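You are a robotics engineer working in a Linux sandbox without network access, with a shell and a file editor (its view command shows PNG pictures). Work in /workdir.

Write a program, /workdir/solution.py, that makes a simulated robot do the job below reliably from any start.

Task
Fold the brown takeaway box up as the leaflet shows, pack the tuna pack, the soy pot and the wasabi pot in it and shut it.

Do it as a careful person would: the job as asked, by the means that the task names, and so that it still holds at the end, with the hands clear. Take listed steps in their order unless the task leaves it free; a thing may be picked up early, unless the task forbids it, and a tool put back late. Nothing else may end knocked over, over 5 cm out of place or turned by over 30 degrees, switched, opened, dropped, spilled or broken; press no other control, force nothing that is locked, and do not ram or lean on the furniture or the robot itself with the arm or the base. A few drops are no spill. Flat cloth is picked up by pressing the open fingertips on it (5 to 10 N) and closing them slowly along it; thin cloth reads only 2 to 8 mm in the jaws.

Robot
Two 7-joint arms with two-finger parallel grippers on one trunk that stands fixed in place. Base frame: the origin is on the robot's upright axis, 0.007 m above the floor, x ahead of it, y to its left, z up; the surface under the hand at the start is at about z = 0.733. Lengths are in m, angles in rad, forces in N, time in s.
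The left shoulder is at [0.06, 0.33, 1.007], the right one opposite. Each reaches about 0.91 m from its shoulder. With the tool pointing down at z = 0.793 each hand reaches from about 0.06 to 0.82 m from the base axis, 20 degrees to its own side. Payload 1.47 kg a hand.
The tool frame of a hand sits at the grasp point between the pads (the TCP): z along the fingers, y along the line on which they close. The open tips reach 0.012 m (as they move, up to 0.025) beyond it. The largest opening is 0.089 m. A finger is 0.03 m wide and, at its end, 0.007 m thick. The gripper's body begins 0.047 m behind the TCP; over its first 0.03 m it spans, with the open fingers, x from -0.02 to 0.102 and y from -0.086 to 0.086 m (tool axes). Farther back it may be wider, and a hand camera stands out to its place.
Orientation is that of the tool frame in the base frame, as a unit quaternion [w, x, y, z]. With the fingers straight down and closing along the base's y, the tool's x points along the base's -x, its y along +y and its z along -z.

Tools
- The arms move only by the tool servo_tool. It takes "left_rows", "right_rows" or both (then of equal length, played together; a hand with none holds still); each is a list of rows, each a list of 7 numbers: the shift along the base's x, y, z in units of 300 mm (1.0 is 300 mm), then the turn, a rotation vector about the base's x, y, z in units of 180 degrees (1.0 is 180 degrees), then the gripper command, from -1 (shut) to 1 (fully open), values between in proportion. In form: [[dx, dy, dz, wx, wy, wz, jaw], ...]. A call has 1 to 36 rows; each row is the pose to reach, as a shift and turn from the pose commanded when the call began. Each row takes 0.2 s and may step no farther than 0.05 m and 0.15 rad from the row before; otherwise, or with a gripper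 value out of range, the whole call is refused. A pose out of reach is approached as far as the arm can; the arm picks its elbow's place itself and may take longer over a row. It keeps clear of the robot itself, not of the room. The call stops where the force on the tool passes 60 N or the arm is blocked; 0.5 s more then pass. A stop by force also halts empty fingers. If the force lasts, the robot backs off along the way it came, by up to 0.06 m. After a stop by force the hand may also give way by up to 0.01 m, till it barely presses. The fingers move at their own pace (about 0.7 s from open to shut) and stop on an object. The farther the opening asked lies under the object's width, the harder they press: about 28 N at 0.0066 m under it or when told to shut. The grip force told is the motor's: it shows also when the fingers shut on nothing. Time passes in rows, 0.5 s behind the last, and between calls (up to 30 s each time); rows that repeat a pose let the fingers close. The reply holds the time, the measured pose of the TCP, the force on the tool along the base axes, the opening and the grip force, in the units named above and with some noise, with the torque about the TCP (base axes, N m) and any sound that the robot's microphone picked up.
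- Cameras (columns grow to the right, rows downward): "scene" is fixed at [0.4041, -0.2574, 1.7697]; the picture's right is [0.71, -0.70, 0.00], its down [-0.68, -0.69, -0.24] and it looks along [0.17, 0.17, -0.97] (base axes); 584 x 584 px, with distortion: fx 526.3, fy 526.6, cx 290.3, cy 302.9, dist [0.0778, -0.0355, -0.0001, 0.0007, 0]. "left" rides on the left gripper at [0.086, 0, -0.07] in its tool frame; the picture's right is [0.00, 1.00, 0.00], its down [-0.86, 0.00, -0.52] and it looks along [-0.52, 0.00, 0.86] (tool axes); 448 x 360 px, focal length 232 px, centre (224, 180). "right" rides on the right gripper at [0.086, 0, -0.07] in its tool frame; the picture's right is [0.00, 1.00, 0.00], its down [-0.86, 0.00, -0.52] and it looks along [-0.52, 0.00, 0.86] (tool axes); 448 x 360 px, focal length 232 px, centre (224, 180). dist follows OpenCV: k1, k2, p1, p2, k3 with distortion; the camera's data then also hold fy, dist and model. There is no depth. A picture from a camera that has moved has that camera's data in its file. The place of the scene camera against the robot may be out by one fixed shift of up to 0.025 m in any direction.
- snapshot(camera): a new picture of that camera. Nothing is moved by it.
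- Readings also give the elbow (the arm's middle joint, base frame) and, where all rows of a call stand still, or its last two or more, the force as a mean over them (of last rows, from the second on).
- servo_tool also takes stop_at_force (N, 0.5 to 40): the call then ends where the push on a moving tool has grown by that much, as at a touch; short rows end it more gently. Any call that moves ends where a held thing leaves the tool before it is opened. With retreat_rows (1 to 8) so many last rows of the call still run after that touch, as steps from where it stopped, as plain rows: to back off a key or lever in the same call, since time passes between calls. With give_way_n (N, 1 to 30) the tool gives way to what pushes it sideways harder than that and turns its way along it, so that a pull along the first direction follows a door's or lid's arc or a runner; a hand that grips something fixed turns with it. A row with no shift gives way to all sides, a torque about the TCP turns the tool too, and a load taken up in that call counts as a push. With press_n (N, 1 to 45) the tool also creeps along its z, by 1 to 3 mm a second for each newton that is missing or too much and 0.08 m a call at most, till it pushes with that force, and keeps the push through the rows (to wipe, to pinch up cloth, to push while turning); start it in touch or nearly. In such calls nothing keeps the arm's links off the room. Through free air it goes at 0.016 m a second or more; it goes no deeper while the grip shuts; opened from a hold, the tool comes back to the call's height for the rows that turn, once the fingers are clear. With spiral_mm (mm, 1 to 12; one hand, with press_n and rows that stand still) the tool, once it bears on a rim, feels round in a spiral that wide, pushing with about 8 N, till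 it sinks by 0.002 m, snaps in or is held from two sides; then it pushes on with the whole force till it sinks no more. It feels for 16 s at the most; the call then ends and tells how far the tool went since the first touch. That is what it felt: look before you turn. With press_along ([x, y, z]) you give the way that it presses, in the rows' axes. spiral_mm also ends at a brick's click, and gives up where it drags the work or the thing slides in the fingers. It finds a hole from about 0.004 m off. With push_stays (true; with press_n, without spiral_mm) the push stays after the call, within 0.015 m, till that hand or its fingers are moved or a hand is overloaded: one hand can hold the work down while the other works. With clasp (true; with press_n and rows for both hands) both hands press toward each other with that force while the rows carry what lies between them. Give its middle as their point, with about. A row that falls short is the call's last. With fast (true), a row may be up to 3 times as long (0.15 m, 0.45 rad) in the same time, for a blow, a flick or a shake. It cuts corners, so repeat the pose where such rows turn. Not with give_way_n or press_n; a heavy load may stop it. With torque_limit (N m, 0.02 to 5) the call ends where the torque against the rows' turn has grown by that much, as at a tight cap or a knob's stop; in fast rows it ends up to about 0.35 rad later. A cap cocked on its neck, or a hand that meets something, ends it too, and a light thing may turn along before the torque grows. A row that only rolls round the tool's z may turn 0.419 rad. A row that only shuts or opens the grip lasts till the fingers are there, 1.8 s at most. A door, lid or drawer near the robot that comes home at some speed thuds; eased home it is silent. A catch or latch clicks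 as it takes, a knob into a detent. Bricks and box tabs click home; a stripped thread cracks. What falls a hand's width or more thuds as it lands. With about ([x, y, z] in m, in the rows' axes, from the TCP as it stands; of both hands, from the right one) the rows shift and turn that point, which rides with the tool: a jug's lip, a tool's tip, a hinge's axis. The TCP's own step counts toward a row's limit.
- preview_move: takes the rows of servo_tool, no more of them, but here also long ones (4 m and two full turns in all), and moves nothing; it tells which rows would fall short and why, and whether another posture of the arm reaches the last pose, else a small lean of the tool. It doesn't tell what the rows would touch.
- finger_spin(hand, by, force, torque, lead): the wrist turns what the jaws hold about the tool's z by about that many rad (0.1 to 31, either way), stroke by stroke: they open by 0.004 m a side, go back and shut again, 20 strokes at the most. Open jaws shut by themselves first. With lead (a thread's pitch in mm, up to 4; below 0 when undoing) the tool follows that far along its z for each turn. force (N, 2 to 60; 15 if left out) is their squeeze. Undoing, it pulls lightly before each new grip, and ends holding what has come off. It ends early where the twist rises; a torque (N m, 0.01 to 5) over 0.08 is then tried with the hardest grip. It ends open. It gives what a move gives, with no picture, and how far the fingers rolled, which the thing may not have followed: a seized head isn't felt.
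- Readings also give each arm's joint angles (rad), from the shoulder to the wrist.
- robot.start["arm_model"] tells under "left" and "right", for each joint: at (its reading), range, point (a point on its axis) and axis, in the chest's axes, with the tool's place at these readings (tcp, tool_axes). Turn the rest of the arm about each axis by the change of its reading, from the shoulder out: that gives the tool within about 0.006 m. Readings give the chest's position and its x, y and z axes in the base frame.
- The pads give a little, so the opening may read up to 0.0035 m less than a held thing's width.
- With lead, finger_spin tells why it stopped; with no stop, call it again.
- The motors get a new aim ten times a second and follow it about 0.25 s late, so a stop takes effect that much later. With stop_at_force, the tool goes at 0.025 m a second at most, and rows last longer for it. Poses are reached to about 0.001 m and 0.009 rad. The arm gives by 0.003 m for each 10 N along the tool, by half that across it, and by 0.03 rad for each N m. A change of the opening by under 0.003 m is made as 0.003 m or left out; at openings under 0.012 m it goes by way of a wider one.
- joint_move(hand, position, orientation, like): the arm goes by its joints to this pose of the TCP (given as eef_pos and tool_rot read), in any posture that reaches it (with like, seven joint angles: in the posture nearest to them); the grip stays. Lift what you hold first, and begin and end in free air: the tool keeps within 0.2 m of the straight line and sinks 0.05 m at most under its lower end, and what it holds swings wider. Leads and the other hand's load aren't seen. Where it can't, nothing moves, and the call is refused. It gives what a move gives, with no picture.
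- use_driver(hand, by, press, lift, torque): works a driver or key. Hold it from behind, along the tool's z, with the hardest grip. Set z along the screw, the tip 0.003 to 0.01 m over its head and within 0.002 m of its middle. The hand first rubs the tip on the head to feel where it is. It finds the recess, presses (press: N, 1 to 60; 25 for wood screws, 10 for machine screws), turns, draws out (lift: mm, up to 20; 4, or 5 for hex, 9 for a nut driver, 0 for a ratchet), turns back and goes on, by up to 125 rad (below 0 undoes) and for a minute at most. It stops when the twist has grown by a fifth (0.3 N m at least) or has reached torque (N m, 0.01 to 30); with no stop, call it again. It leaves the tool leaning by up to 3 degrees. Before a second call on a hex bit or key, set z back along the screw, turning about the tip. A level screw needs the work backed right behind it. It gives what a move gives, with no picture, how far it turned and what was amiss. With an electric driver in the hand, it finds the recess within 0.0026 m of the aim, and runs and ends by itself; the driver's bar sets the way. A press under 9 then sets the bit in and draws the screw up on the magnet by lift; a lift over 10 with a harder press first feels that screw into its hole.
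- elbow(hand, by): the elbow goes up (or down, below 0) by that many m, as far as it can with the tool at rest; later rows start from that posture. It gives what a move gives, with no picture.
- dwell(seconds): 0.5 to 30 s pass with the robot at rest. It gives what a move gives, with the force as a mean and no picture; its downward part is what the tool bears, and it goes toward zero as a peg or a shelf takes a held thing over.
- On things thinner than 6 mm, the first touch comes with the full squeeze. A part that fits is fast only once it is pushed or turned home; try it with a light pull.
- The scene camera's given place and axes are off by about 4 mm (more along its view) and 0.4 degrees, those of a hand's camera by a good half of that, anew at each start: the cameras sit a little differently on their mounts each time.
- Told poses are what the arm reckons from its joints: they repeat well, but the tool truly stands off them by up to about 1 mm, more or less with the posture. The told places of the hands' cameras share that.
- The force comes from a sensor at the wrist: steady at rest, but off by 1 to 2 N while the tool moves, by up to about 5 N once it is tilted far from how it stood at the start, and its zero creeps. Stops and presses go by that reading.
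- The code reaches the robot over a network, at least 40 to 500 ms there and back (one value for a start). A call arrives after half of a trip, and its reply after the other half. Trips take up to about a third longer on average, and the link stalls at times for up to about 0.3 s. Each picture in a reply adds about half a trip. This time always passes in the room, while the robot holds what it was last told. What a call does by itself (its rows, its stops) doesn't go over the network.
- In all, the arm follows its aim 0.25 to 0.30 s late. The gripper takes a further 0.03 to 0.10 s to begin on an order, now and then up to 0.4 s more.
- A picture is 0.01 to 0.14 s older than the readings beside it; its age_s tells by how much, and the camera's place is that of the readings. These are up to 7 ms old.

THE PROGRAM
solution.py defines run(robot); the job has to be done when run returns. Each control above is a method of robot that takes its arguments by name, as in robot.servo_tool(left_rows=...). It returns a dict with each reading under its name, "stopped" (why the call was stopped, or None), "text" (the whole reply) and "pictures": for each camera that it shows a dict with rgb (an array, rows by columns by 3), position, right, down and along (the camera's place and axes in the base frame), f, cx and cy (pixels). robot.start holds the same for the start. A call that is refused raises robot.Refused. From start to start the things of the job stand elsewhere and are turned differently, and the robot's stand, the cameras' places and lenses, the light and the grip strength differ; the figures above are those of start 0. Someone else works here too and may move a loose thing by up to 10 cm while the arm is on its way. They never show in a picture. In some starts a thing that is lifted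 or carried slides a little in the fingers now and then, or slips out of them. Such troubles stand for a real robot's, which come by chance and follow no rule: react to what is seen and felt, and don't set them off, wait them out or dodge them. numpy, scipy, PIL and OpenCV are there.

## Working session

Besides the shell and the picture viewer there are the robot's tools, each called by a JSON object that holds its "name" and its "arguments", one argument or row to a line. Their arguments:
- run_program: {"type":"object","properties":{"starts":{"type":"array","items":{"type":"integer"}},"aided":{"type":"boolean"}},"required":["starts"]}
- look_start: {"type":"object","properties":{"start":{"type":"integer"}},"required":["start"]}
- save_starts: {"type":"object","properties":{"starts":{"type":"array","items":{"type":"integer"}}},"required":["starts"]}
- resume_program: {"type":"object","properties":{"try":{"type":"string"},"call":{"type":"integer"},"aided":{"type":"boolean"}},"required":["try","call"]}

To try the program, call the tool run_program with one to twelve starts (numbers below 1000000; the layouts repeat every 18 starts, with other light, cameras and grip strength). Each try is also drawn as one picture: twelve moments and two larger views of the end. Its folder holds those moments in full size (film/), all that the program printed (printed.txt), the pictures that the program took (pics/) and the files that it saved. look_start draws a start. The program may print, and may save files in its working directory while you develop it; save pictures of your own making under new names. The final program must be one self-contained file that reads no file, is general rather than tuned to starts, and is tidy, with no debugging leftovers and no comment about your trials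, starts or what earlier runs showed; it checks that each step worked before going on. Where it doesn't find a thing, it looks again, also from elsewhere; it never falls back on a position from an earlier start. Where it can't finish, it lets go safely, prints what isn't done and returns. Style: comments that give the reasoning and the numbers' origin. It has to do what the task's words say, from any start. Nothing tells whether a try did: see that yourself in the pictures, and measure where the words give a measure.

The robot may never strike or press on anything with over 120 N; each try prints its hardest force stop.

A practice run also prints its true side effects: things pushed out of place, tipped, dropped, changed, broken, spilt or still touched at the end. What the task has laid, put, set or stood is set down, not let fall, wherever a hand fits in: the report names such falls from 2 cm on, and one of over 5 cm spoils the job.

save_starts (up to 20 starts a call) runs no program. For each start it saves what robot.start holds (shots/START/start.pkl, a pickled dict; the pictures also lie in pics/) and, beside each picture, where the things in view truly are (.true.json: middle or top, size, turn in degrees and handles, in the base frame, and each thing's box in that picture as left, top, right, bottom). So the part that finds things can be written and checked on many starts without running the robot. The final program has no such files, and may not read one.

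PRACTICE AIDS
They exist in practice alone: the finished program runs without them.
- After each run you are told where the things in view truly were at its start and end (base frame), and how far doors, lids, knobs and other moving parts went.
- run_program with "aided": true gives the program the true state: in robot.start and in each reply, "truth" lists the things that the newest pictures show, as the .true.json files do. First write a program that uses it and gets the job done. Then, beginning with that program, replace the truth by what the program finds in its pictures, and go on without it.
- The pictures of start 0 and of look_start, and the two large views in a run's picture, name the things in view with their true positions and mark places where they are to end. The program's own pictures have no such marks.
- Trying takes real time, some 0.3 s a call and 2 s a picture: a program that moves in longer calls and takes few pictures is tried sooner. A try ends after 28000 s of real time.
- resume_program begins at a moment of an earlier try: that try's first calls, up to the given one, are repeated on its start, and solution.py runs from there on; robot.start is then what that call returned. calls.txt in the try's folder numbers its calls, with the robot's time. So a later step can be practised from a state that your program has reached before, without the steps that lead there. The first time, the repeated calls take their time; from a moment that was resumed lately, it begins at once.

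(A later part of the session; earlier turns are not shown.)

{"name": "run_program", "arguments": {
  "starts": [4043,4044,4045,4046,4047,4048,4049,4050,4051,4052,4053,4054]
}}

```text
start 4043: the program ran to its end; ended at 911 s after 394 calls; force stops 0; side effects: none; picture: runs/097_start4043/film.png
truly, at the start (base frame, m): brown takeaway box middle [0.596, -0.29, 0.735], turned -167.0 degrees; tuna pack middle [0.689, 0.234, 0.748], turned 161.0 degrees; brown takeaway box inside top [0.596, -0.292, 0.736], turned -167.0 degrees; soy pot middle [0.663, 0.161, 0.747], turned 161.0 degrees; wasabi pot middle [0.636, 0.084, 0.747], turned 161.0 degrees; brown takeaway box right front ear middle [0.46, -0.201, 0.735], turned to -0.0 degrees (shut 90.0, open 0.0); brown takeaway box right side middle [0.486, -0.315, 0.735], turned to 0.0 degrees (shut 90.0, open 0.0); brown takeaway box front wall middle [0.569, -0.176, 0.735], turned to 0.1 degrees (shut 90.0, open 0.0); brown takeaway box wall top middle [0.563, -0.148, 0.735], turned to 0.0 degrees (shut 90.0, open 0.0); brown takeaway box inner wall middle [0.557, -0.12, 0.735], turned to 0.0 degrees (shut 90.0, open 0.0); grinder nut middle [0.624, 0.394, 0.894], turned -89.0 degrees; grinder head middle [0.624, 0.394, 0.865], turned -89.0 degrees; brown takeaway box right back ear middle [0.513, -0.429, 0.735], turned to 0.1 degrees (shut 90.0, open 0.0); brown takeaway box left front ear middle [0.679, -0.151, 0.735], turned to -0.0 degrees (shut 90.0, open 0.0); brown takeaway box back wall middle [0.622, -0.405, 0.735], turned to 0.0 degrees (shut 90.0, open 0.0); order tray middle [0.663, 0.161, 0.738], turned 161.0 degrees
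truly, at the end (base frame, m): brown takeaway box middle [0.509, -0.138, 0.735], turned -180.0 degrees; brown takeaway box inside top [0.509, -0.14, 0.736], turned -180.0 degrees; brown takeaway box wall top middle [0.509, -0.049, 0.786], turned to 94.8 degrees (shut 90.0, open 0.0); brown takeaway box front wall middle [0.509, -0.046, 0.761], turned to 89.5 degrees (shut 90.0, open 0.0); brown takeaway box inner wall middle [0.509, -0.053, 0.76], turned to 84.4 degrees (shut 90.0, open 0.0); brown takeaway box lid flap middle [0.509, -0.058, 0.759], turned to 86.1 degrees (shut 90.0, open 0.0); brown takeaway box back wall middle [0.51, -0.23, 0.761], turned to 88.3 degrees (shut 90.0, open 0.0); brown takeaway box left back ear middle [0.568, -0.224, 0.761], turned to 93.4 degrees (shut 90.0, open 0.0); order tray middle [0.663, 0.161, 0.738], turned 161.0 degrees; brown takeaway box lid middle [0.509, -0.144, 0.783], turned to 93.8 degrees (shut 90.0, open 0.0); brown takeaway box left side middle [0.596, -0.138, 0.761], turned to 89.8 degrees (shut 90.0, open 0.0); brown takeaway box left lid wing middle [0.589, -0.142, 0.763], turned to 95.7 degrees (shut 90.0, open 0.0); brown takeaway box right side middle [0.423, -0.138, 0.761], turned to 89.8 degrees (shut 90.0, open 0.0); brown takeaway box right lid wing middle [0.427, -0.142, 0.763], turned to 87.9 degrees (shut 90.0, open 0.0); grinder head middle [0.624, 0.394, 0.865], turned -89.0 degrees; grinder nut middle [0.624, 0.394, 0.894], turned -89.0 degrees
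truly, parts that move: brown takeaway box right front ear turns from 90 (shut) to 0 (open) degrees: -0 at the start, -54.9 to 141.2 on the way, 89.6 at the end; brown takeaway box right side turns from 90 (shut) to 0 (open) degrees: 0 at the start, 0 to 153.4 on the way, 89.8 at the end; brown takeaway box front wall turns from 90 (shut) to 0 (open) degrees: 0.1 at the start, -0 to 91.1 on the way, 89.5 at the end; brown takeaway box wall top turns from 90 (shut) to 0 (open) degrees: 0 at the start, 0 to 97.9 on the way, 94.8 at the end; brown takeaway box inner wall turns from 90 (shut) to 0 (open) degrees: 0 at the start, 0 to 102.8 on the way, 84.4 at the end; brown takeaway box right back ear turns from 90 (shut) to 0 (open) degrees: 0.1 at the start, -54.8 to 158.8 on the way, 92.7 at the end; brown takeaway box left front ear turns from 90 (shut) to 0 (open) degrees: -0 at the start, -33 to 139.4 on the way, 89.6 at the end; brown takeaway box back wall turns from 90 (shut) to 0 (open) degrees: 0 at the start, -3.1 to 90.6 on the way, 88.3 at the end
The box is folded, packed and shut.

start 4044: the program ran to its end; ended at 799 s after 390 calls; force stops 0; side effects: none; picture: runs/097_start4044/film.png
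truly, at the start (base frame, m): brown takeaway box middle [0.513, -0.016, 0.747], turned -148.0 degrees; tuna pack middle [0.498, 0.293, 0.759], turned -80.0 degrees; brown takeaway box inside top [0.514, -0.017, 0.748], turned -148.0 degrees; soy pot middle [0.571, 0.306, 0.759], turned -80.0 degrees; wasabi pot middle [0.648, 0.32, 0.759], turned -80.0 degrees; brown takeaway box right side middle [0.417, -0.074, 0.747], turned to 0.0 degrees (shut 90.0, open 0.0); brown takeaway box right back ear middle [0.479, -0.174, 0.747], turned to 0.1 degrees (shut 90.0, open 0.0); brown takeaway box right front ear middle [0.356, 0.026, 0.747], turned to -0.0 degrees (shut 90.0, open 0.0); brown takeaway box back wall middle [0.574, -0.115, 0.747], turned to 0.0 degrees (shut 90.0, open 0.0); brown takeaway box front wall middle [0.452, 0.084, 0.747], turned to 0.1 degrees (shut 90.0, open 0.0); brown takeaway box wall top middle [0.436, 0.109, 0.747], turned to 0.0 degrees (shut 90.0, open 0.0); grinder nut middle [0.463, 0.527, 0.896], turned -82.0 degrees; brown takeaway box left side middle [0.609, 0.043, 0.747], turned to 0.0 degrees (shut 90.0, open 0.0); brown takeaway box inner wall middle [0.421, 0.133, 0.747], turned to 0.0 degrees (shut 90.0, open 0.0); grinder head middle [0.463, 0.527, 0.868], turned -82.0 degrees; brown takeaway box left back ear middle [0.67, -0.056, 0.747], turned to 0.1 degrees (shut 90.0, open 0.0)
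truly, at the end (base frame, m): brown takeaway box middle [0.464, -0.142, 0.747], turned 179.0 degrees; brown takeaway box inside top [0.464, -0.143, 0.748], turned 179.0 degrees; brown takeaway box wall top middle [0.465, -0.053, 0.798], turned to 94.9 degrees (shut 90.0, open 0.0); brown takeaway box front wall middle [0.465, -0.05, 0.773], turned to 89.5 degrees (shut 90.0, open 0.0); brown takeaway box inner wall middle [0.465, -0.057, 0.772], turned to 84.3 degrees (shut 90.0, open 0.0); brown takeaway box lid flap middle [0.465, -0.061, 0.77], turned to 85.3 degrees (shut 90.0, open 0.0); brown takeaway box back wall middle [0.463, -0.234, 0.773], turned to 87.7 degrees (shut 90.0, open 0.0); brown takeaway box left back ear middle [0.521, -0.23, 0.772], turned to 89.8 degrees (shut 90.0, open 0.0); brown takeaway box lid middle [0.464, -0.149, 0.795], turned to 94.4 degrees (shut 90.0, open 0.0); brown takeaway box left lid wing middle [0.544, -0.147, 0.775], turned to 95.6 degrees (shut 90.0, open 0.0); brown takeaway box right lid wing middle [0.381, -0.145, 0.775], turned to 87.9 degrees (shut 90.0, open 0.0); brown takeaway box left side middle [0.55, -0.143, 0.773], turned to 89.8 degrees (shut 90.0, open 0.0); brown takeaway box right side middle [0.377, -0.141, 0.773], turned to 89.8 degrees (shut 90.0, open 0.0); order tray middle [0.572, 0.306, 0.75], turned -80.0 degrees; box leaflet middle [0.881, 0.16, 0.878], turned -82.0 degrees
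truly, parts that move: brown takeaway box right side turns from 90 (shut) to 0 (open) degrees: 0 at the start, 0 to 151.9 on the way, 89.8 at the end; brown takeaway box right back ear turns from 90 (shut) to 0 (open) degrees: 0.1 at the start, -48.7 to 157.4 on the way, 90 at the end; brown takeaway box right front ear turns from 90 (shut) to 0 (open) degrees: -0 at the start, -48.7 to 140.4 on the way, 89.6 at the end; brown takeaway box back wall turns from 90 (shut) to 0 (open) degrees: 0 at the start, -0.3 to 90.6 on the way, 87.7 at the end; brown takeaway box front wall turns from 90 (shut) to 0 (open) degrees: 0.1 at the start, -0.5 to 91.1 on the way, 89.5 at the end; brown takeaway box wall top turns from 90 (shut) to 0 (open) degrees: 0 at the start, 0 to 97.4 on the way, 94.9 at the end; brown takeaway box left side turns from 90 (shut) to 0 (open) degrees: 0 at the start, 0 to 149.9 on the way, 89.8 at the end; brown takeaway box inner wall turns from 90 (shut) to 0 (open) degrees: 0 at the start, 0 to 100.5 on the way, 84.3 at the end
The box is folded, packed and shut.

start 4045: the program ran to its end; ended at 781 s after 387 calls; force stops 0; side effects: none; picture: runs/097_start4045/film.png
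truly, at the start (base frame, m): brown takeaway box middle [0.631, -0.21, 0.74], turned 172.0 degrees; tuna pack middle [0.681, 0.206, 0.753], turned 136.0 degrees; brown takeaway box inside top [0.631, -0.212, 0.742], turned 172.0 degrees; soy pot middle [0.634, 0.157, 0.753], turned 136.0 degrees; wasabi pot middle [0.585, 0.105, 0.753], turned 136.0 degrees; brown takeaway box right back ear middle [0.504, -0.311, 0.74], turned to 0.1 degrees (shut 90.0, open 0.0); brown takeaway box back wall middle [0.615, -0.327, 0.74], turned to 0.1 degrees (shut 90.0, open 0.0); brown takeaway box right side middle [0.52, -0.195, 0.74], turned to -0.0 degrees (shut 90.0, open 0.0); brown takeaway box right lid wing middle [0.498, -0.427, 0.74], turned to 0.0 degrees (shut 90.0, open 0.0); brown takeaway box lid middle [0.6, -0.438, 0.74], turned to -0.1 degrees (shut 90.0, open 0.0); brown takeaway box left back ear middle [0.726, -0.342, 0.74], turned to 0.1 degrees (shut 90.0, open 0.0); grinder nut middle [0.621, 0.372, 0.897], turned -89.0 degrees; brown takeaway box left side middle [0.742, -0.226, 0.74], turned to -0.0 degrees (shut 90.0, open 0.0); brown takeaway box right front ear middle [0.536, -0.079, 0.74], turned to 0.0 degrees (shut 90.0, open 0.0); brown takeaway box front wall middle [0.647, -0.094, 0.74], turned to 0.1 degrees (shut 90.0, open 0.0); brown takeaway box left lid wing middle [0.7, -0.455, 0.74], turned to 0.0 degrees (shut 90.0, open 0.0)
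truly, at the end (base frame, m): brown takeaway box middle [0.509, -0.135, 0.74], turned 178.0 degrees; brown takeaway box inside top [0.509, -0.136, 0.742], turned 178.0 degrees; brown takeaway box wall top middle [0.511, -0.046, 0.791], turned to 94.2 degrees (shut 90.0, open 0.0); brown takeaway box front wall middle [0.511, -0.043, 0.766], turned to 89.5 degrees (shut 90.0, open 0.0); brown takeaway box inner wall middle [0.511, -0.05, 0.766], turned to 85.0 degrees (shut 90.0, open 0.0); order tray middle [0.634, 0.157, 0.743], turned 136.0 degrees; brown takeaway box back wall middle [0.506, -0.227, 0.766], turned to 87.9 degrees (shut 90.0, open 0.0); brown takeaway box left back ear middle [0.564, -0.223, 0.766], turned to 91.9 degrees (shut 90.0, open 0.0); brown takeaway box lid middle [0.508, -0.141, 0.788], turned to 94.3 degrees (shut 90.0, open 0.0); brown takeaway box right side middle [0.422, -0.132, 0.766], turned to 89.7 degrees (shut 90.0, open 0.0); brown takeaway box right lid wing middle [0.426, -0.136, 0.768], turned to 87.9 degrees (shut 90.0, open 0.0); brown takeaway box left side middle [0.595, -0.137, 0.766], turned to 89.7 degrees (shut 90.0, open 0.0); brown takeaway box left lid wing middle [0.588, -0.141, 0.768], turned to 96.4 degrees (shut 90.0, open 0.0); grinder head middle [0.621, 0.372, 0.868], turned -89.0 degrees; grinder nut middle [0.621, 0.372, 0.897], turned -89.0 degrees; grinder barrel middle [0.621, 0.372, 0.807], turned -89.0 degrees
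truly, parts that move: brown takeaway box right back ear turns from 90 (shut) to 0 (open) degrees: 0.1 at the start, -50.1 to 159.1 on the way, 91.5 at the end; brown takeaway box back wall turns from 90 (shut) to 0 (open) degrees: 0.1 at the start, -0.1 to 90.6 on the way, 87.9 at the end; brown takeaway box right side turns from 90 (shut) to 0 (open) degrees: -0 at the start, -0 to 152.3 on the way, 89.7 at the end; brown takeaway box right lid wing turns from 90 (shut) to 0 (open) degrees: 0 at the start, -0.2 to 103.1 on the way, 87.9 at the end; brown takeaway box lid turns from 90 (shut) to 0 (open) degrees: -0.1 at the start, -2.6 to 94.3 on the way, 94.3 at the end; brown takeaway box left back ear turns from 90 (shut) to 0 (open) degrees: 0.1 at the start, -39.3 to 160.6 on the way, 91.9 at the end; brown takeaway box left side turns from 90 (shut) to 0 (open) degrees: -0 at the start, -0 to 149.9 on the way, 89.7 at the end; brown takeaway box right front ear turns from 90 (shut) to 0 (open) degrees: 0 at the start, -50.1 to 140 on the way, 89.6 at the end
The box is folded, packed and shut.

start 4046: the program ran to its end; ended at 763 s after 390 calls; force stops 0; side effects: none; picture: runs/097_start4046/film.png
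truly, at the start (base frame, m): brown takeaway box middle [0.461, -0.146, 0.745], turned -148.0 degrees; tuna pack middle [0.49, 0.235, 0.757], turned -102.0 degrees; brown takeaway box inside top [0.462, -0.148, 0.746], turned -148.0 degrees; soy pot middle [0.564, 0.219, 0.757], turned -102.0 degrees; wasabi pot middle [0.642, 0.202, 0.757], turned -102.0 degrees; grinder nut middle [0.47, 0.403, 0.907], turned -85.0 degrees; grinder head middle [0.47, 0.403, 0.877], turned -85.0 degrees; brown takeaway box left side middle [0.556, -0.087, 0.745], turned to 0.0 degrees (shut 90.0, open 0.0); order tray middle [0.564, 0.219, 0.747], turned -102.0 degrees; brown takeaway box back wall middle [0.523, -0.246, 0.745], turned to 0.0 degrees (shut 90.0, open 0.0); brown takeaway box front wall middle [0.399, -0.047, 0.745], turned to 0.1 degrees (shut 90.0, open 0.0); grinder barrel middle [0.47, 0.403, 0.814], turned -85.0 degrees; brown takeaway box right side middle [0.366, -0.206, 0.745], turned to 0.0 degrees (shut 90.0, open 0.0); brown takeaway box left back ear middle [0.618, -0.186, 0.745], turned to 0.1 degrees (shut 90.0, open 0.0); brown takeaway box left front ear middle [0.494, 0.013, 0.745], turned to -0.0 degrees (shut 90.0, open 0.0); brown takeaway box wall top middle [0.383, -0.023, 0.745], turned to 0.0 degrees (shut 90.0, open 0.0)
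truly, at the end (base frame, m): brown takeaway box middle [0.463, -0.143, 0.745], turned 180.0 degrees; brown takeaway box inside top [0.463, -0.145, 0.746], turned 180.0 degrees; brown takeaway box wall top middle [0.463, -0.054, 0.796], turned to 94.9 degrees (shut 90.0, open 0.0); brown takeaway box front wall middle [0.463, -0.051, 0.771], turned to 89.5 degrees (shut 90.0, open 0.0); brown takeaway box inner wall middle [0.463, -0.058, 0.77], turned to 84.3 degrees (shut 90.0, open 0.0); brown takeaway box back wall middle [0.463, -0.235, 0.771], turned to 89.7 degrees (shut 90.0, open 0.0); brown takeaway box left back ear middle [0.521, -0.23, 0.77], turned to 93.7 degrees (shut 90.0, open 0.0); brown takeaway box lid middle [0.463, -0.148, 0.793], turned to 92.5 degrees (shut 90.0, open 0.0); order tray middle [0.564, 0.219, 0.747], turned -102.0 degrees; brown takeaway box left lid wing middle [0.543, -0.146, 0.773], turned to 95.8 degrees (shut 90.0, open 0.0); brown takeaway box right lid wing middle [0.38, -0.145, 0.773], turned to 88.0 degrees (shut 90.0, open 0.0); brown takeaway box left side middle [0.55, -0.143, 0.771], turned to 90.1 degrees (shut 90.0, open 0.0); brown takeaway box right side middle [0.377, -0.143, 0.771], turned to 89.9 degrees (shut 90.0, open 0.0); grinder head middle [0.47, 0.403, 0.877], turned -85.0 degrees; box leaflet middle [0.866, 0.013, 0.876], turned -85.0 degrees
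truly, parts that move: brown takeaway box left side turns from 90 (shut) to 0 (open) degrees: 0 at the start, 0 to 153.5 on the way, 90.1 at the end; brown takeaway box back wall turns from 90 (shut) to 0 (open) degrees: 0 at the start, -0.4 to 90.6 on the way, 89.7 at the end; brown takeaway box front wall turns from 90 (shut) to 0 (open) degrees: 0.1 at the start, -0.4 to 91 on the way, 89.5 at the end; brown takeaway box right side turns from 90 (shut) to 0 (open) degrees: 0 at the start, 0 to 153.8 on the way, 89.9 at the end; brown takeaway box left back ear turns from 90 (shut) to 0 (open) degrees: 0.1 at the start, -52.5 to 161.4 on the way, 93.7 at the end; brown takeaway box left front ear turns from 90 (shut) to 0 (open) degrees: -0 at the start, -52.6 to 140.3 on the way, 89.6 at the end; brown takeaway box wall top turns from 90 (shut) to 0 (open) degrees: 0 at the start, 0 to 97.4 on the way, 94.9 at the end; brown takeaway box right back ear turns from 90 (shut) to 0 (open) degrees: 0.1 at the start, -55.3 to 158.9 on the way, 92.4 at the end
The box is folded, packed and shut.

start 4047: the program ran to its end; ended at 839 s after 430 calls; force stops 0; side effects: none; picture: runs/097_start4047/film.png
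truly, at the start (base frame, m): brown takeaway box middle [0.555, -0.228, 0.737], turned 156.0 degrees; tuna pack middle [0.581, 0.199, 0.749], turned -133.0 degrees; brown takeaway box inside top [0.555, -0.23, 0.738], turned 156.0 degrees; soy pot middle [0.631, 0.151, 0.75], turned -133.0 degrees; wasabi pot middle [0.684, 0.102, 0.75], turned -133.0 degrees; brown takeaway box right side middle [0.453, -0.182, 0.737], turned to 0.0 degrees (shut 90.0, open 0.0); brown takeaway box right back ear middle [0.405, -0.288, 0.737], turned to 0.1 degrees (shut 90.0, open 0.0); grinder nut middle [0.627, 0.344, 0.899], turned -98.0 degrees; brown takeaway box right front ear middle [0.502, -0.075, 0.737], turned to -0.0 degrees (shut 90.0, open 0.0); grinder head middle [0.627, 0.344, 0.869], turned -98.0 degrees; brown takeaway box back wall middle [0.507, -0.335, 0.737], turned to 0.0 degrees (shut 90.0, open 0.0); brown takeaway box front wall middle [0.604, -0.121, 0.737], turned to 0.1 degrees (shut 90.0, open 0.0); brown takeaway box wall top middle [0.616, -0.095, 0.737], turned to 0.0 degrees (shut 90.0, open 0.0); brown takeaway box right lid wing middle [0.366, -0.398, 0.737], turned to 0.0 degrees (shut 90.0, open 0.0); brown takeaway box inner wall middle [0.627, -0.069, 0.737], turned to 0.0 degrees (shut 90.0, open 0.0); grinder barrel middle [0.627, 0.344, 0.806], turned -98.0 degrees
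truly, at the end (base frame, m): brown takeaway box middle [0.469, -0.129, 0.737], turned -179.0 degrees; brown takeaway box inside top [0.469, -0.131, 0.738], turned -179.0 degrees; brown takeaway box wall top middle [0.468, -0.041, 0.788], turned to 94.7 degrees (shut 90.0, open 0.0); brown takeaway box front wall middle [0.468, -0.037, 0.763], turned to 89.5 degrees (shut 90.0, open 0.0); brown takeaway box inner wall middle [0.468, -0.045, 0.762], turned to 84.5 degrees (shut 90.0, open 0.0); brown takeaway box back wall middle [0.471, -0.222, 0.763], turned to 87.7 degrees (shut 90.0, open 0.0); brown takeaway box left back ear middle [0.529, -0.217, 0.763], turned to 89.5 degrees (shut 90.0, open 0.0); order tray middle [0.631, 0.151, 0.74], turned -133.0 degrees; brown takeaway box lid middle [0.469, -0.136, 0.785], turned to 94.5 degrees (shut 90.0, open 0.0); brown takeaway box left side middle [0.556, -0.128, 0.763], turned to 89.8 degrees (shut 90.0, open 0.0); brown takeaway box left lid wing middle [0.549, -0.133, 0.765], turned to 96.0 degrees (shut 90.0, open 0.0); brown takeaway box right side middle [0.383, -0.131, 0.763], turned to 89.8 degrees (shut 90.0, open 0.0); brown takeaway box right lid wing middle [0.387, -0.135, 0.765], turned to 87.9 degrees (shut 90.0, open 0.0); grinder head middle [0.627, 0.344, 0.869], turned -98.0 degrees; grinder nut middle [0.627, 0.344, 0.899], turned -98.0 degrees; grinder barrel middle [0.627, 0.344, 0.806], turned -98.0 degrees
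truly, parts that move: brown takeaway box right side turns from 90 (shut) to 0 (open) degrees: 0 at the start, 0 to 149.7 on the way, 89.8 at the end; brown takeaway box right back ear turns from 90 (shut) to 0 (open) degrees: 0.1 at the start, -40.4 to 156.3 on the way, 89.6 at the end; brown takeaway box right front ear turns from 90 (shut) to 0 (open) degrees: -0 at the start, -40.4 to 140.1 on the way, 89.6 at the end; brown takeaway box back wall turns from 90 (shut) to 0 (open) degrees: 0 at the start, -0.2 to 90.5 on the way, 87.7 at the end; brown takeaway box front wall turns from 90 (shut) to 0 (open) degrees: 0.1 at the start, -1.1 to 91.3 on the way, 89.5 at the end; brown takeaway box wall top turns from 90 (shut) to 0 (open) degrees: 0 at the start, 0 to 98 on the way, 94.7 at the end; brown takeaway box right lid wing turns from 90 (shut) to 0 (open) degrees: 0 at the start, 0 to 103.2 on the way, 87.9 at the end; brown takeaway box inner wall turns from 90 (shut) to 0 (open) degrees: 0 at the start, 0 to 108.6 on the way, 84.5 at the end
Trouble: the box is not where it was
The box is folded, packed and shut.

start 4048: the program ran to its end; ended at 889 s after 392 calls; force stops 0; side effects: none; picture: runs/097_start4048/film.png
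truly, at the start (base frame, m): brown takeaway box middle [0.499, -0.109, 0.738], turned -154.0 degrees; tuna pack middle [0.509, 0.295, 0.75], turned 162.0 degrees; brown takeaway box inside top [0.5, -0.11, 0.739], turned -154.0 degrees; soy pot middle [0.487, 0.231, 0.75], turned 162.0 degrees; wasabi pot middle [0.465, 0.164, 0.75], turned 162.0 degrees; grinder nut middle [0.445, 0.419, 0.879], turned -82.0 degrees; grinder head middle [0.445, 0.419, 0.853], turned -82.0 degrees; grinder barrel middle [0.445, 0.419, 0.797], turned -82.0 degrees; order tray middle [0.487, 0.231, 0.74], turned 162.0 degrees; grinder foot middle [0.445, 0.419, 0.808], turned -82.0 degrees; brown takeaway box right front ear middle [0.347, -0.051, 0.738], turned to -0.0 degrees (shut 90.0, open 0.0); brown takeaway box right side middle [0.398, -0.157, 0.738], turned to 0.0 degrees (shut 90.0, open 0.0); brown takeaway box front wall middle [0.449, -0.003, 0.738], turned to 0.1 degrees (shut 90.0, open 0.0); brown takeaway box inner wall middle [0.424, 0.049, 0.738], turned to 0.0 degrees (shut 90.0, open 0.0); brown takeaway box wall top middle [0.436, 0.023, 0.738], turned to 0.0 degrees (shut 90.0, open 0.0); worn burr middle [0.348, 0.532, 0.748], turned -82.0 degrees
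truly, at the end (base frame, m): brown takeaway box middle [0.46, -0.141, 0.738], turned 179.0 degrees; brown takeaway box wall top middle [0.461, -0.052, 0.788], turned to 94.9 degrees (shut 90.0, open 0.0); brown takeaway box front wall middle [0.461, -0.049, 0.763], turned to 89.5 degrees (shut 90.0, open 0.0); brown takeaway box inner wall middle [0.461, -0.056, 0.763], turned to 84.3 degrees (shut 90.0, open 0.0); order tray middle [0.487, 0.231, 0.74], turned 162.0 degrees; brown takeaway box back wall middle [0.459, -0.233, 0.763], turned to 88.4 degrees (shut 90.0, open 0.0); brown takeaway box left back ear middle [0.517, -0.229, 0.763], turned to 91.8 degrees (shut 90.0, open 0.0); brown takeaway box lid middle [0.46, -0.147, 0.785], turned to 93.8 degrees (shut 90.0, open 0.0); brown takeaway box left lid wing middle [0.541, -0.145, 0.765], turned to 95.1 degrees (shut 90.0, open 0.0); brown takeaway box right lid wing middle [0.378, -0.144, 0.765], turned to 88.0 degrees (shut 90.0, open 0.0); brown takeaway box right side middle [0.374, -0.14, 0.763], turned to 89.9 degrees (shut 90.0, open 0.0); brown takeaway box left side middle [0.547, -0.142, 0.763], turned to 89.8 degrees (shut 90.0, open 0.0); grinder head middle [0.445, 0.419, 0.853], turned -82.0 degrees; grinder nut middle [0.445, 0.419, 0.879], turned -82.0 degrees; grinder barrel middle [0.445, 0.419, 0.797], turned -82.0 degrees; box leaflet middle [0.865, 0.056, 0.869], turned -82.0 degrees
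truly, parts that move: brown takeaway box right front ear turns from 90 (shut) to 0 (open) degrees: -0 at the start, -56.5 to 141.4 on the way, 89.6 at the end; brown takeaway box right side turns from 90 (shut) to 0 (open) degrees: 0 at the start, 0 to 154.3 on the way, 89.9 at the end; brown takeaway box front wall turns from 90 (shut) to 0 (open) degrees: 0.1 at the start, -0 to 90.9 on the way, 89.5 at the end; brown takeaway box inner wall turns from 90 (shut) to 0 (open) degrees: 0 at the start, 0 to 101.2 on the way, 84.3 at the end; brown takeaway box wall top turns from 90 (shut) to 0 (open) degrees: 0 at the start, -0.1 to 98 on the way, 94.9 at the end; brown takeaway box left front ear turns from 90 (shut) to 0 (open) degrees: -0 at the start, -43.3 to 138.9 on the way, 89.6 at the end; brown takeaway box right back ear turns from 90 (shut) to 0 (open) degrees: 0.1 at the start, -56.5 to 157.9 on the way, 92 at the end; brown takeaway box right lid wing turns from 90 (shut) to 0 (open) degrees: 0 at the start, 0 to 103 on the way, 88 at the end
The box is folded, packed and shut.

start 4049: the program ran to its end; ended at 870 s after 392 calls; force stops 0; side effects: none; picture: runs/097_start4049/film.png
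truly, at the start (base frame, m): brown takeaway box middle [0.658, -0.194, 0.742], turned 135.0 degrees; tuna pack middle [0.718, 0.102, 0.754], turned 58.0 degrees; brown takeaway box inside top [0.656, -0.195, 0.743], turned 135.0 degrees; soy pot middle [0.657, 0.14, 0.754], turned 58.0 degrees; wasabi pot middle [0.594, 0.18, 0.754], turned 58.0 degrees; brown takeaway box right back ear middle [0.496, -0.197, 0.742], turned to 0.1 degrees (shut 90.0, open 0.0); brown takeaway box right lid wing middle [0.421, -0.286, 0.742], turned to 0.0 degrees (shut 90.0, open 0.0); brown takeaway box right side middle [0.578, -0.114, 0.742], turned to 0.0 degrees (shut 90.0, open 0.0); brown takeaway box back wall middle [0.574, -0.276, 0.742], turned to 0.0 degrees (shut 90.0, open 0.0); brown takeaway box lid middle [0.495, -0.356, 0.742], turned to -0.0 degrees (shut 90.0, open 0.0); order tray middle [0.657, 0.14, 0.744], turned 58.0 degrees; brown takeaway box lid flap middle [0.419, -0.431, 0.742], turned to 0.0 degrees (shut 90.0, open 0.0); brown takeaway box right front ear middle [0.662, -0.031, 0.742], turned to -0.0 degrees (shut 90.0, open 0.0); brown takeaway box left back ear middle [0.654, -0.355, 0.742], turned to 0.1 degrees (shut 90.0, open 0.0); brown takeaway box left lid wing middle [0.565, -0.43, 0.742], turned to 0.0 degrees (shut 90.0, open 0.0); brown takeaway box front wall middle [0.741, -0.111, 0.742], turned to 0.1 degrees (shut 90.0, open 0.0)
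truly, at the end (base frame, m): brown takeaway box middle [0.508, -0.135, 0.742], turned 178.0 degrees; brown takeaway box inside top [0.508, -0.137, 0.743], turned 178.0 degrees; brown takeaway box wall top middle [0.51, -0.047, 0.793], turned to 94.9 degrees (shut 90.0, open 0.0); brown takeaway box front wall middle [0.51, -0.043, 0.768], turned to 89.5 degrees (shut 90.0, open 0.0); brown takeaway box inner wall middle [0.51, -0.051, 0.767], turned to 84.3 degrees (shut 90.0, open 0.0); order tray middle [0.657, 0.14, 0.744], turned 58.0 degrees; brown takeaway box back wall middle [0.506, -0.227, 0.768], turned to 89.9 degrees (shut 90.0, open 0.0); brown takeaway box left back ear middle [0.564, -0.223, 0.767], turned to 94.1 degrees (shut 90.0, open 0.0); brown takeaway box lid middle [0.508, -0.14, 0.79], turned to 92.3 degrees (shut 90.0, open 0.0); brown takeaway box right side middle [0.422, -0.133, 0.768], turned to 89.9 degrees (shut 90.0, open 0.0); brown takeaway box right lid wing middle [0.425, -0.136, 0.77], turned to 88.0 degrees (shut 90.0, open 0.0); brown takeaway box left lid wing middle [0.588, -0.14, 0.77], turned to 96.3 degrees (shut 90.0, open 0.0); brown takeaway box left side middle [0.595, -0.138, 0.768], turned to 90.0 degrees (shut 90.0, open 0.0); grinder head middle [0.761, 0.366, 0.868], turned -103.0 degrees; grinder nut middle [0.761, 0.366, 0.897], turned -103.0 degrees; grinder barrel middle [0.761, 0.366, 0.808], turned -103.0 degrees
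truly, parts that move: brown takeaway box right back ear turns from 90 (shut) to 0 (open) degrees: 0.1 at the start, -52.8 to 158.2 on the way, 92.2 at the end; brown takeaway box right lid wing turns from 90 (shut) to 0 (open) degrees: 0 at the start, 0 to 103.2 on the way, 88 at the end; brown takeaway box right side turns from 90 (shut) to 0 (open) degrees: 0 at the start, 0 to 153 on the way, 89.9 at the end; brown takeaway box back wall turns from 90 (shut) to 0 (open) degrees: 0 at the start, -0.2 to 90.6 on the way, 89.9 at the end; brown takeaway box lid turns from 90 (shut) to 0 (open) degrees: -0 at the start, -2.6 to 92.3 on the way, 92.3 at the end; brown takeaway box lid flap turns from 90 (shut) to 0 (open) degrees: 0 at the start, -5.8 to 128 on the way, 87.8 at the end; brown takeaway box right front ear turns from 90 (shut) to 0 (open) degrees: -0 at the start, -52.8 to 140.9 on the way, 89.6 at the end; brown takeaway box left back ear turns from 90 (shut) to 0 (open) degrees: 0.1 at the start, -47.5 to 161.8 on the way, 94.1 at the end
The box is folded, packed and shut.

start 4050: the program ran to its end; ended at 784 s after 390 calls; force stops 0; side effects: none; picture: runs/097_start4050/film.png
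truly, at the start (base frame, m): brown takeaway box middle [0.651, -0.216, 0.735], turned 171.0 degrees; tuna pack middle [0.569, 0.059, 0.747], turned -7.0 degrees; brown takeaway box inside top [0.651, -0.218, 0.736], turned 171.0 degrees; soy pot middle [0.578, 0.136, 0.747], turned -7.0 degrees; wasabi pot middle [0.587, 0.215, 0.747], turned -7.0 degrees; grinder nut middle [0.561, 0.351, 0.896], turned -85.0 degrees; grinder head middle [0.561, 0.351, 0.866], turned -85.0 degrees; brown takeaway box right side middle [0.54, -0.199, 0.735], turned to 0.0 degrees (shut 90.0, open 0.0); brown takeaway box right back ear middle [0.522, -0.315, 0.735], turned to 0.1 degrees (shut 90.0, open 0.0); grinder barrel middle [0.561, 0.351, 0.803], turned -85.0 degrees; brown takeaway box right front ear middle [0.558, -0.083, 0.735], turned to -0.0 degrees (shut 90.0, open 0.0); order tray middle [0.578, 0.136, 0.737], turned -7.0 degrees; grinder foot middle [0.561, 0.351, 0.815], turned -85.0 degrees; brown takeaway box back wall middle [0.633, -0.332, 0.735], turned to 0.0 degrees (shut 90.0, open 0.0); brown takeaway box right lid wing middle [0.515, -0.431, 0.735], turned to 0.0 degrees (shut 90.0, open 0.0); brown takeaway box front wall middle [0.669, -0.1, 0.735], turned to 0.1 degrees (shut 90.0, open 0.0)
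truly, at the end (base frame, m): brown takeaway box middle [0.473, -0.134, 0.735], turned 178.0 degrees; brown takeaway box inside top [0.473, -0.135, 0.736], turned 178.0 degrees; brown takeaway box wall top middle [0.475, -0.045, 0.785], turned to 94.8 degrees (shut 90.0, open 0.0); brown takeaway box front wall middle [0.475, -0.042, 0.76], turned to 89.5 degrees (shut 90.0, open 0.0); brown takeaway box inner wall middle [0.475, -0.049, 0.76], turned to 84.3 degrees (shut 90.0, open 0.0); order tray middle [0.578, 0.136, 0.737], turned -7.0 degrees; brown takeaway box back wall middle [0.47, -0.226, 0.76], turned to 89.3 degrees (shut 90.0, open 0.0); brown takeaway box left back ear middle [0.528, -0.222, 0.76], turned to 93.4 degrees (shut 90.0, open 0.0); brown takeaway box lid middle [0.473, -0.139, 0.782], turned to 92.9 degrees (shut 90.0, open 0.0); brown takeaway box right side middle [0.386, -0.131, 0.76], turned to 89.8 degrees (shut 90.0, open 0.0); brown takeaway box right lid wing middle [0.39, -0.134, 0.762], turned to 87.9 degrees (shut 90.0, open 0.0); brown takeaway box left lid wing middle [0.553, -0.139, 0.762], turned to 96.2 degrees (shut 90.0, open 0.0); brown takeaway box left side middle [0.559, -0.136, 0.76], turned to 90.1 degrees (shut 90.0, open 0.0); grinder head middle [0.561, 0.351, 0.866], turned -85.0 degrees; grinder nut middle [0.561, 0.351, 0.896], turned -85.0 degrees; grinder barrel middle [0.561, 0.351, 0.803], turned -85.0 degrees
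truly, parts that move: brown takeaway box right side turns from 90 (shut) to 0 (open) degrees: 0 at the start, 0 to 149.9 on the way, 89.8 at the end; brown takeaway box right back ear turns from 90 (shut) to 0 (open) degrees: 0.1 at the start, -40.9 to 157.7 on the way, 91.8 at the end; brown takeaway box right front ear turns from 90 (shut) to 0 (open) degrees: -0 at the start, -40.9 to 139 on the way, 89.6 at the end; brown takeaway box back wall turns from 90 (shut) to 0 (open) degrees: 0 at the start, 0 to 90.6 on the way, 89.3 at the end; brown takeaway box right lid wing turns from 90 (shut) to 0 (open) degrees: 0 at the start, 0 to 103.2 on the way, 87.9 at the end; brown takeaway box front wall turns from 90 (shut) to 0 (open) degrees: 0.1 at the start, -0.5 to 91.1 on the way, 89.5 at the end; brown takeaway box lid turns from 90 (shut) to 0 (open) degrees: -0 at the start, -2.8 to 92.9 on the way, 92.9 at the end; brown takeaway box left back ear turns from 90 (shut) to 0 (open) degrees: 0.1 at the start, -51.1 to 161 on the way, 93.4 at the end
The box is folded, packed and shut.

start 4051: the program ran to its end; ended at 598 s after 312 calls; force stops 0; side effects: none; picture: runs/097_start4051/film.png
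truly, at the start (base frame, m): brown takeaway box middle [0.523, -0.13, 0.746], turned 177.0 degrees; tuna pack middle [0.501, 0.191, 0.758], turned 39.0 degrees; brown takeaway box inside top [0.523, -0.132, 0.747], turned 177.0 degrees; soy pot middle [0.457, 0.244, 0.759], turned 39.0 degrees; wasabi pot middle [0.412, 0.3, 0.759], turned 39.0 degrees; grinder nut middle [0.415, 0.442, 0.911], turned -87.0 degrees; grinder head middle [0.415, 0.442, 0.88], turned -87.0 degrees; grinder barrel middle [0.415, 0.442, 0.816], turned -87.0 degrees; order tray middle [0.457, 0.244, 0.748], turned 39.0 degrees; brown takeaway box right side middle [0.411, -0.125, 0.746], turned to 0.0 degrees (shut 90.0, open 0.0); brown takeaway box back wall middle [0.518, -0.247, 0.746], turned to 0.0 degrees (shut 90.0, open 0.0); brown takeaway box right back ear middle [0.406, -0.241, 0.746], turned to 0.1 degrees (shut 90.0, open 0.0); grinder foot middle [0.415, 0.442, 0.828], turned -87.0 degrees; brown takeaway box left side middle [0.636, -0.135, 0.746], turned to 0.0 degrees (shut 90.0, open 0.0); brown takeaway box left back ear middle [0.63, -0.252, 0.746], turned to 0.1 degrees (shut 90.0, open 0.0); brown takeaway box lid middle [0.512, -0.359, 0.746], turned to -0.0 degrees (shut 90.0, open 0.0)
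truly, at the end (base frame, m): brown takeaway box middle [0.465, -0.145, 0.746], turned 180.0 degrees; tuna pack middle [0.501, 0.191, 0.758], turned 39.0 degrees; brown takeaway box inside top [0.465, -0.147, 0.748], turned 180.0 degrees; soy pot middle [0.457, 0.244, 0.759], turned 39.0 degrees; wasabi pot middle [0.412, 0.3, 0.759], turned 39.0 degrees; brown takeaway box inner wall middle [0.465, -0.006, 0.794], turned to 33.8 degrees (shut 90.0, open 0.0); brown takeaway box right back ear middle [0.406, -0.238, 0.772], turned to 80.3 degrees (shut 90.0, open 0.0); brown takeaway box wall top middle [0.465, -0.004, 0.766], turned to 46.1 degrees (shut 90.0, open 0.0); brown takeaway box right front ear middle [0.407, -0.052, 0.772], turned to 80.7 degrees (shut 90.0, open 0.0); brown takeaway box left back ear middle [0.526, -0.239, 0.775], turned to 79.3 degrees (shut 90.0, open 0.0); brown takeaway box lid middle [0.464, -0.374, 0.746], turned to -0.0 degrees (shut 90.0, open 0.0); brown takeaway box back wall middle [0.465, -0.262, 0.746], turned to 0.0 degrees (shut 90.0, open 0.0); brown takeaway box front wall middle [0.465, -0.029, 0.755], turned to 19.4 degrees (shut 90.0, open 0.0); brown takeaway box right lid wing middle [0.362, -0.377, 0.746], turned to 1.2 degrees (shut 90.0, open 0.0); brown takeaway box left front ear middle [0.526, -0.051, 0.775], turned to 78.2 degrees (shut 90.0, open 0.0); brown takeaway box right side middle [0.378, -0.145, 0.772], turned to 89.2 degrees (shut 90.0, open 0.0)
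truly, parts that move: brown takeaway box right side turns from 90 (shut) to 0 (open) degrees: 0 at the start, 0 to 155.2 on the way, 89.2 at the end; brown takeaway box back wall turns from 90 (shut) to 0 (open) degrees: 0 at the start, -3 to 13.5 on the way, 0 at the end; brown takeaway box right back ear turns from 90 (shut) to 0 (open) degrees: 0.1 at the start, -60.2 to 140.4 on the way, 80.3 at the end; brown takeaway box left side turns from 90 (shut) to 0 (open) degrees: 0 at the start, 0 to 148 on the way, 82.8 at the end; brown takeaway box left back ear turns from 90 (shut) to 0 (open) degrees: 0.1 at the start, -32.2 to 139 on the way, 79.3 at the end; brown takeaway box lid turns from 90 (shut) to 0 (open) degrees: -0 at the start, -0 to 4.5 on the way, -0 at the end; brown takeaway box inner wall turns from 90 (shut) to 0 (open) degrees: 0 at the start, 0 to 73.6 on the way, 33.8 at the end; brown takeaway box right lid wing turns from 90 (shut) to 0 (open) degrees: 0 at the start, 0 to 4.4 on the way, 1.2 at the end
Trouble: the left hand met nothing where it was to touch down
Trouble: the box is not where it was
Trouble: the box is not where it was
Trouble: the box is not where it was
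Not done: raising and locking the front wall; folding the back wall, the wings and the flap; packing the tuna pack; packing the soy pot; packing the wasabi pot; shutting the lid

start 4052: the program ran to its end; ended at 776 s after 396 calls; force stops 0; side effects: none; picture: runs/097_start4052/film.png
truly, at the start (base frame, m): brown takeaway box middle [0.525, -0.243, 0.745], turned 120.0 degrees; tuna pack middle [0.475, 0.22, 0.757], turned -129.0 degrees; brown takeaway box inside top [0.524, -0.244, 0.746], turned 120.0 degrees; soy pot middle [0.532, 0.174, 0.758], turned -129.0 degrees; wasabi pot middle [0.593, 0.126, 0.758], turned -129.0 degrees; order tray middle [0.532, 0.174, 0.747], turned -129.0 degrees; grinder nut middle [0.593, 0.416, 0.906], turned -97.0 degrees; grinder head middle [0.593, 0.416, 0.876], turned -97.0 degrees; brown takeaway box right back ear middle [0.368, -0.204, 0.745], turned to 0.1 degrees (shut 90.0, open 0.0); brown takeaway box back wall middle [0.423, -0.301, 0.745], turned to 0.0 degrees (shut 90.0, open 0.0); brown takeaway box right side middle [0.47, -0.146, 0.745], turned to 0.0 degrees (shut 90.0, open 0.0); brown takeaway box right lid wing middle [0.273, -0.27, 0.745], turned to 0.0 degrees (shut 90.0, open 0.0); grinder barrel middle [0.593, 0.416, 0.813], turned -97.0 degrees; brown takeaway box lid middle [0.326, -0.357, 0.745], turned to -0.0 degrees (shut 90.0, open 0.0); brown takeaway box left back ear middle [0.479, -0.398, 0.745], turned to 0.1 degrees (shut 90.0, open 0.0); brown takeaway box left side middle [0.581, -0.341, 0.745], turned to 0.0 degrees (shut 90.0, open 0.0)
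truly, at the end (base frame, m): brown takeaway box middle [0.46, -0.141, 0.745], turned 180.0 degrees; brown takeaway box wall top middle [0.46, -0.052, 0.796], turned to 94.9 degrees (shut 90.0, open 0.0); brown takeaway box front wall middle [0.46, -0.049, 0.771], turned to 89.5 degrees (shut 90.0, open 0.0); brown takeaway box inner wall middle [0.46, -0.056, 0.77], turned to 84.3 degrees (shut 90.0, open 0.0); order tray middle [0.532, 0.174, 0.747], turned -129.0 degrees; brown takeaway box back wall middle [0.459, -0.233, 0.77], turned to 87.7 degrees (shut 90.0, open 0.0); brown takeaway box left back ear middle [0.517, -0.229, 0.77], turned to 89.8 degrees (shut 90.0, open 0.0); brown takeaway box lid middle [0.46, -0.148, 0.793], turned to 94.2 degrees (shut 90.0, open 0.0); brown takeaway box left lid wing middle [0.54, -0.146, 0.773], turned to 95.7 degrees (shut 90.0, open 0.0); brown takeaway box right lid wing middle [0.377, -0.144, 0.773], turned to 87.9 degrees (shut 90.0, open 0.0); brown takeaway box left side middle [0.546, -0.141, 0.77], turned to 89.8 degrees (shut 90.0, open 0.0); brown takeaway box right side middle [0.373, -0.14, 0.77], turned to 89.8 degrees (shut 90.0, open 0.0); grinder head middle [0.593, 0.416, 0.876], turned -97.0 degrees; grinder nut middle [0.593, 0.416, 0.906], turned -97.0 degrees; grinder barrel middle [0.593, 0.416, 0.813], turned -97.0 degrees; grinder foot middle [0.593, 0.416, 0.825], turned -97.0 degrees
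truly, parts that move: brown takeaway box right back ear turns from 90 (shut) to 0 (open) degrees: 0.1 at the start, -45.5 to 156.3 on the way, 90 at the end; brown takeaway box back wall turns from 90 (shut) to 0 (open) degrees: 0 at the start, 0 to 90.6 on the way, 87.7 at the end; brown takeaway box right side turns from 90 (shut) to 0 (open) degrees: 0 at the start, 0 to 151 on the way, 89.8 at the end; brown takeaway box right lid wing turns from 90 (shut) to 0 (open) degrees: 0 at the start, -0.5 to 103 on the way, 87.9 at the end; brown takeaway box lid turns from 90 (shut) to 0 (open) degrees: -0 at the start, -2.9 to 94.2 on the way, 94.2 at the end; brown takeaway box left back ear turns from 90 (shut) to 0 (open) degrees: 0.1 at the start, -37.6 to 159.4 on the way, 89.8 at the end; brown takeaway box left side turns from 90 (shut) to 0 (open) degrees: 0 at the start, 0 to 149.4 on the way, 89.8 at the end; brown takeaway box front wall turns from 90 (shut) to 0 (open) degrees: 0.1 at the start, 0 to 91.5 on the way, 89.5 at the end
The box is folded, packed and shut.

start 4053: the program ran to its end; ended at 795 s after 397 calls; force stops 0; side effects: none; picture: runs/097_start4053/film.png
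truly, at the start (base frame, m): brown takeaway box middle [0.624, -0.213, 0.733], turned 170.0 degrees; tuna pack middle [0.55, 0.186, 0.745], turned 154.0 degrees; brown takeaway box inside top [0.624, -0.215, 0.734], turned 170.0 degrees; soy pot middle [0.516, 0.118, 0.747], turned 154.0 degrees; wasabi pot middle [0.482, 0.047, 0.747], turned 154.0 degrees; grinder nut middle [0.486, 0.323, 0.886], turned -83.0 degrees; grinder head middle [0.486, 0.323, 0.857], turned -83.0 degrees; grinder barrel middle [0.486, 0.323, 0.798], turned -83.0 degrees; brown takeaway box right back ear middle [0.494, -0.309, 0.733], turned to 0.1 degrees (shut 90.0, open 0.0); brown takeaway box back wall middle [0.605, -0.329, 0.733], turned to 0.1 degrees (shut 90.0, open 0.0); order tray middle [0.516, 0.118, 0.735], turned 154.0 degrees; brown takeaway box right side middle [0.514, -0.194, 0.733], turned to -0.0 degrees (shut 90.0, open 0.0); brown takeaway box right lid wing middle [0.485, -0.425, 0.733], turned to 0.0 degrees (shut 90.0, open 0.0); brown takeaway box lid middle [0.586, -0.439, 0.733], turned to -0.1 degrees (shut 90.0, open 0.0); grinder foot middle [0.486, 0.323, 0.809], turned -83.0 degrees; brown takeaway box left back ear middle [0.715, -0.347, 0.733], turned to 0.1 degrees (shut 90.0, open 0.0)
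truly, at the end (base frame, m): brown takeaway box middle [0.463, -0.158, 0.733], turned 179.0 degrees; brown takeaway box inside top [0.463, -0.159, 0.734], turned 179.0 degrees; brown takeaway box wall top middle [0.465, -0.069, 0.784], turned to 94.8 degrees (shut 90.0, open 0.0); brown takeaway box front wall middle [0.465, -0.066, 0.759], turned to 89.5 degrees (shut 90.0, open 0.0); order tray middle [0.516, 0.118, 0.735], turned 154.0 degrees; brown takeaway box inner wall middle [0.465, -0.073, 0.758], turned to 84.3 degrees (shut 90.0, open 0.0); brown takeaway box lid flap middle [0.465, -0.077, 0.756], turned to 86.1 degrees (shut 90.0, open 0.0); brown takeaway box back wall middle [0.462, -0.25, 0.759], turned to 88.4 degrees (shut 90.0, open 0.0); brown takeaway box left back ear middle [0.52, -0.246, 0.758], turned to 91.7 degrees (shut 90.0, open 0.0); brown takeaway box lid middle [0.463, -0.164, 0.781], turned to 93.8 degrees (shut 90.0, open 0.0); brown takeaway box right side middle [0.377, -0.156, 0.759], turned to 89.8 degrees (shut 90.0, open 0.0); brown takeaway box right lid wing middle [0.381, -0.16, 0.761], turned to 88.0 degrees (shut 90.0, open 0.0); brown takeaway box left side middle [0.55, -0.159, 0.759], turned to 89.8 degrees (shut 90.0, open 0.0); brown takeaway box left lid wing middle [0.543, -0.163, 0.761], turned to 95.3 degrees (shut 90.0, open 0.0); grinder head middle [0.486, 0.323, 0.857], turned -83.0 degrees; worn burr middle [0.392, 0.438, 0.744], turned -83.0 degrees
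truly, parts that move: brown takeaway box right back ear turns from 90 (shut) to 0 (open) degrees: 0.1 at the start, -50 to 158.5 on the way, 92 at the end; brown takeaway box back wall turns from 90 (shut) to 0 (open) degrees: 0.1 at the start, 0 to 90.6 on the way, 88.4 at the end; brown takeaway box right side turns from 90 (shut) to 0 (open) degrees: -0 at the start, -0 to 152.3 on the way, 89.8 at the end; brown takeaway box right lid wing turns from 90 (shut) to 0 (open) degrees: 0 at the start, 0 to 103.2 on the way, 88 at the end; brown takeaway box lid turns from 90 (shut) to 0 (open) degrees: -0.1 at the start, -2.7 to 93.8 on the way, 93.8 at the end; brown takeaway box left back ear turns from 90 (shut) to 0 (open) degrees: 0.1 at the start, -41.2 to 158.2 on the way, 91.7 at the end; brown takeaway box right front ear turns from 90 (shut) to 0 (open) degrees: 0 at the start, -50.1 to 140.3 on the way, 89.6 at the end; brown takeaway box front wall turns from 90 (shut) to 0 (open) degrees: 0.1 at the start, -0.1 to 91.3 on the way, 89.5 at the end
The box is folded, packed and shut.

start 4054: the program ran to its end; ended at 805 s after 400 calls; force stops 0; side effects: none; picture: runs/097_start4054/film.png
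truly, at the start (base frame, m): brown takeaway box middle [0.472, -0.328, 0.741], turned 141.0 degrees; tuna pack middle [0.615, 0.114, 0.754], turned 121.0 degrees; brown takeaway box inside top [0.47, -0.329, 0.742], turned 141.0 degrees; soy pot middle [0.555, 0.078, 0.753], turned 121.0 degrees; wasabi pot middle [0.493, 0.041, 0.753], turned 121.0 degrees; grinder nut middle [0.551, 0.285, 0.902], turned -99.0 degrees; grinder head middle [0.551, 0.285, 0.872], turned -99.0 degrees; grinder barrel middle [0.551, 0.285, 0.809], turned -99.0 degrees; order tray middle [0.555, 0.078, 0.743], turned 121.0 degrees; brown takeaway box back wall middle [0.398, -0.419, 0.741], turned to 0.1 degrees (shut 90.0, open 0.0); grinder foot middle [0.551, 0.285, 0.821], turned -99.0 degrees; brown takeaway box right side middle [0.384, -0.257, 0.741], turned to -0.0 degrees (shut 90.0, open 0.0); brown takeaway box right back ear middle [0.311, -0.349, 0.741], turned to 0.1 degrees (shut 90.0, open 0.0); brown takeaway box left side middle [0.559, -0.398, 0.741], turned to -0.0 degrees (shut 90.0, open 0.0); brown takeaway box left back ear middle [0.486, -0.489, 0.741], turned to 0.1 degrees (shut 90.0, open 0.0); brown takeaway box lid middle [0.328, -0.506, 0.741], turned to -0.1 degrees (shut 90.0, open 0.0)
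truly, at the end (base frame, m): brown takeaway box middle [0.469, -0.18, 0.741], turned -180.0 degrees; brown takeaway box inside top [0.469, -0.182, 0.742], turned -180.0 degrees; brown takeaway box wall top middle [0.468, -0.092, 0.791], turned to 94.9 degrees (shut 90.0, open 0.0); brown takeaway box front wall middle [0.468, -0.088, 0.766], turned to 89.5 degrees (shut 90.0, open 0.0); order tray middle [0.555, 0.078, 0.743], turned 121.0 degrees; brown takeaway box inner wall middle [0.468, -0.095, 0.766], turned to 84.3 degrees (shut 90.0, open 0.0); brown takeaway box lid flap middle [0.468, -0.099, 0.765], turned to 87.4 degrees (shut 90.0, open 0.0); brown takeaway box back wall middle [0.469, -0.272, 0.766], turned to 89.4 degrees (shut 90.0, open 0.0); brown takeaway box left back ear middle [0.527, -0.267, 0.766], turned to 93.2 degrees (shut 90.0, open 0.0); brown takeaway box lid middle [0.469, -0.186, 0.789], turned to 92.6 degrees (shut 90.0, open 0.0); brown takeaway box left lid wing middle [0.549, -0.183, 0.769], turned to 94.4 degrees (shut 90.0, open 0.0); brown takeaway box left side middle [0.555, -0.18, 0.766], turned to 89.8 degrees (shut 90.0, open 0.0); brown takeaway box right side middle [0.382, -0.18, 0.766], turned to 89.8 degrees (shut 90.0, open 0.0); brown takeaway box right lid wing middle [0.386, -0.183, 0.769], turned to 87.9 degrees (shut 90.0, open 0.0); grinder head middle [0.551, 0.285, 0.872], turned -99.0 degrees; grinder nut middle [0.551, 0.285, 0.902], turned -99.0 degrees
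truly, parts that move: brown takeaway box back wall turns from 90 (shut) to 0 (open) degrees: 0.1 at the start, 0 to 90.6 on the way, 89.4 at the end; brown takeaway box right side turns from 90 (shut) to 0 (open) degrees: -0 at the start, -0 to 153.2 on the way, 89.8 at the end; brown takeaway box right back ear turns from 90 (shut) to 0 (open) degrees: 0.1 at the start, -53.1 to 160.6 on the way, 93.3 at the end; brown takeaway box left side turns from 90 (shut) to 0 (open) degrees: -0 at the start, -0 to 151.5 on the way, 89.8 at the end; brown takeaway box left back ear turns from 90 (shut) to 0 (open) degrees: 0.1 at the start, -45.8 to 160.2 on the way, 93.2 at the end; brown takeaway box lid turns from 90 (shut) to 0 (open) degrees: -0.1 at the start, -2 to 92.6 on the way, 92.6 at the end; brown takeaway box front wall turns from 90 (shut) to 0 (open) degrees: 0.1 at the start, -0.3 to 91 on the way, 89.5 at the end; brown takeaway box wall top turns from 90 (shut) to 0 (open) degrees: 0 at the start, 0 to 97.2 on the way, 94.9 at the end
The box is folded, packed and shut.
```

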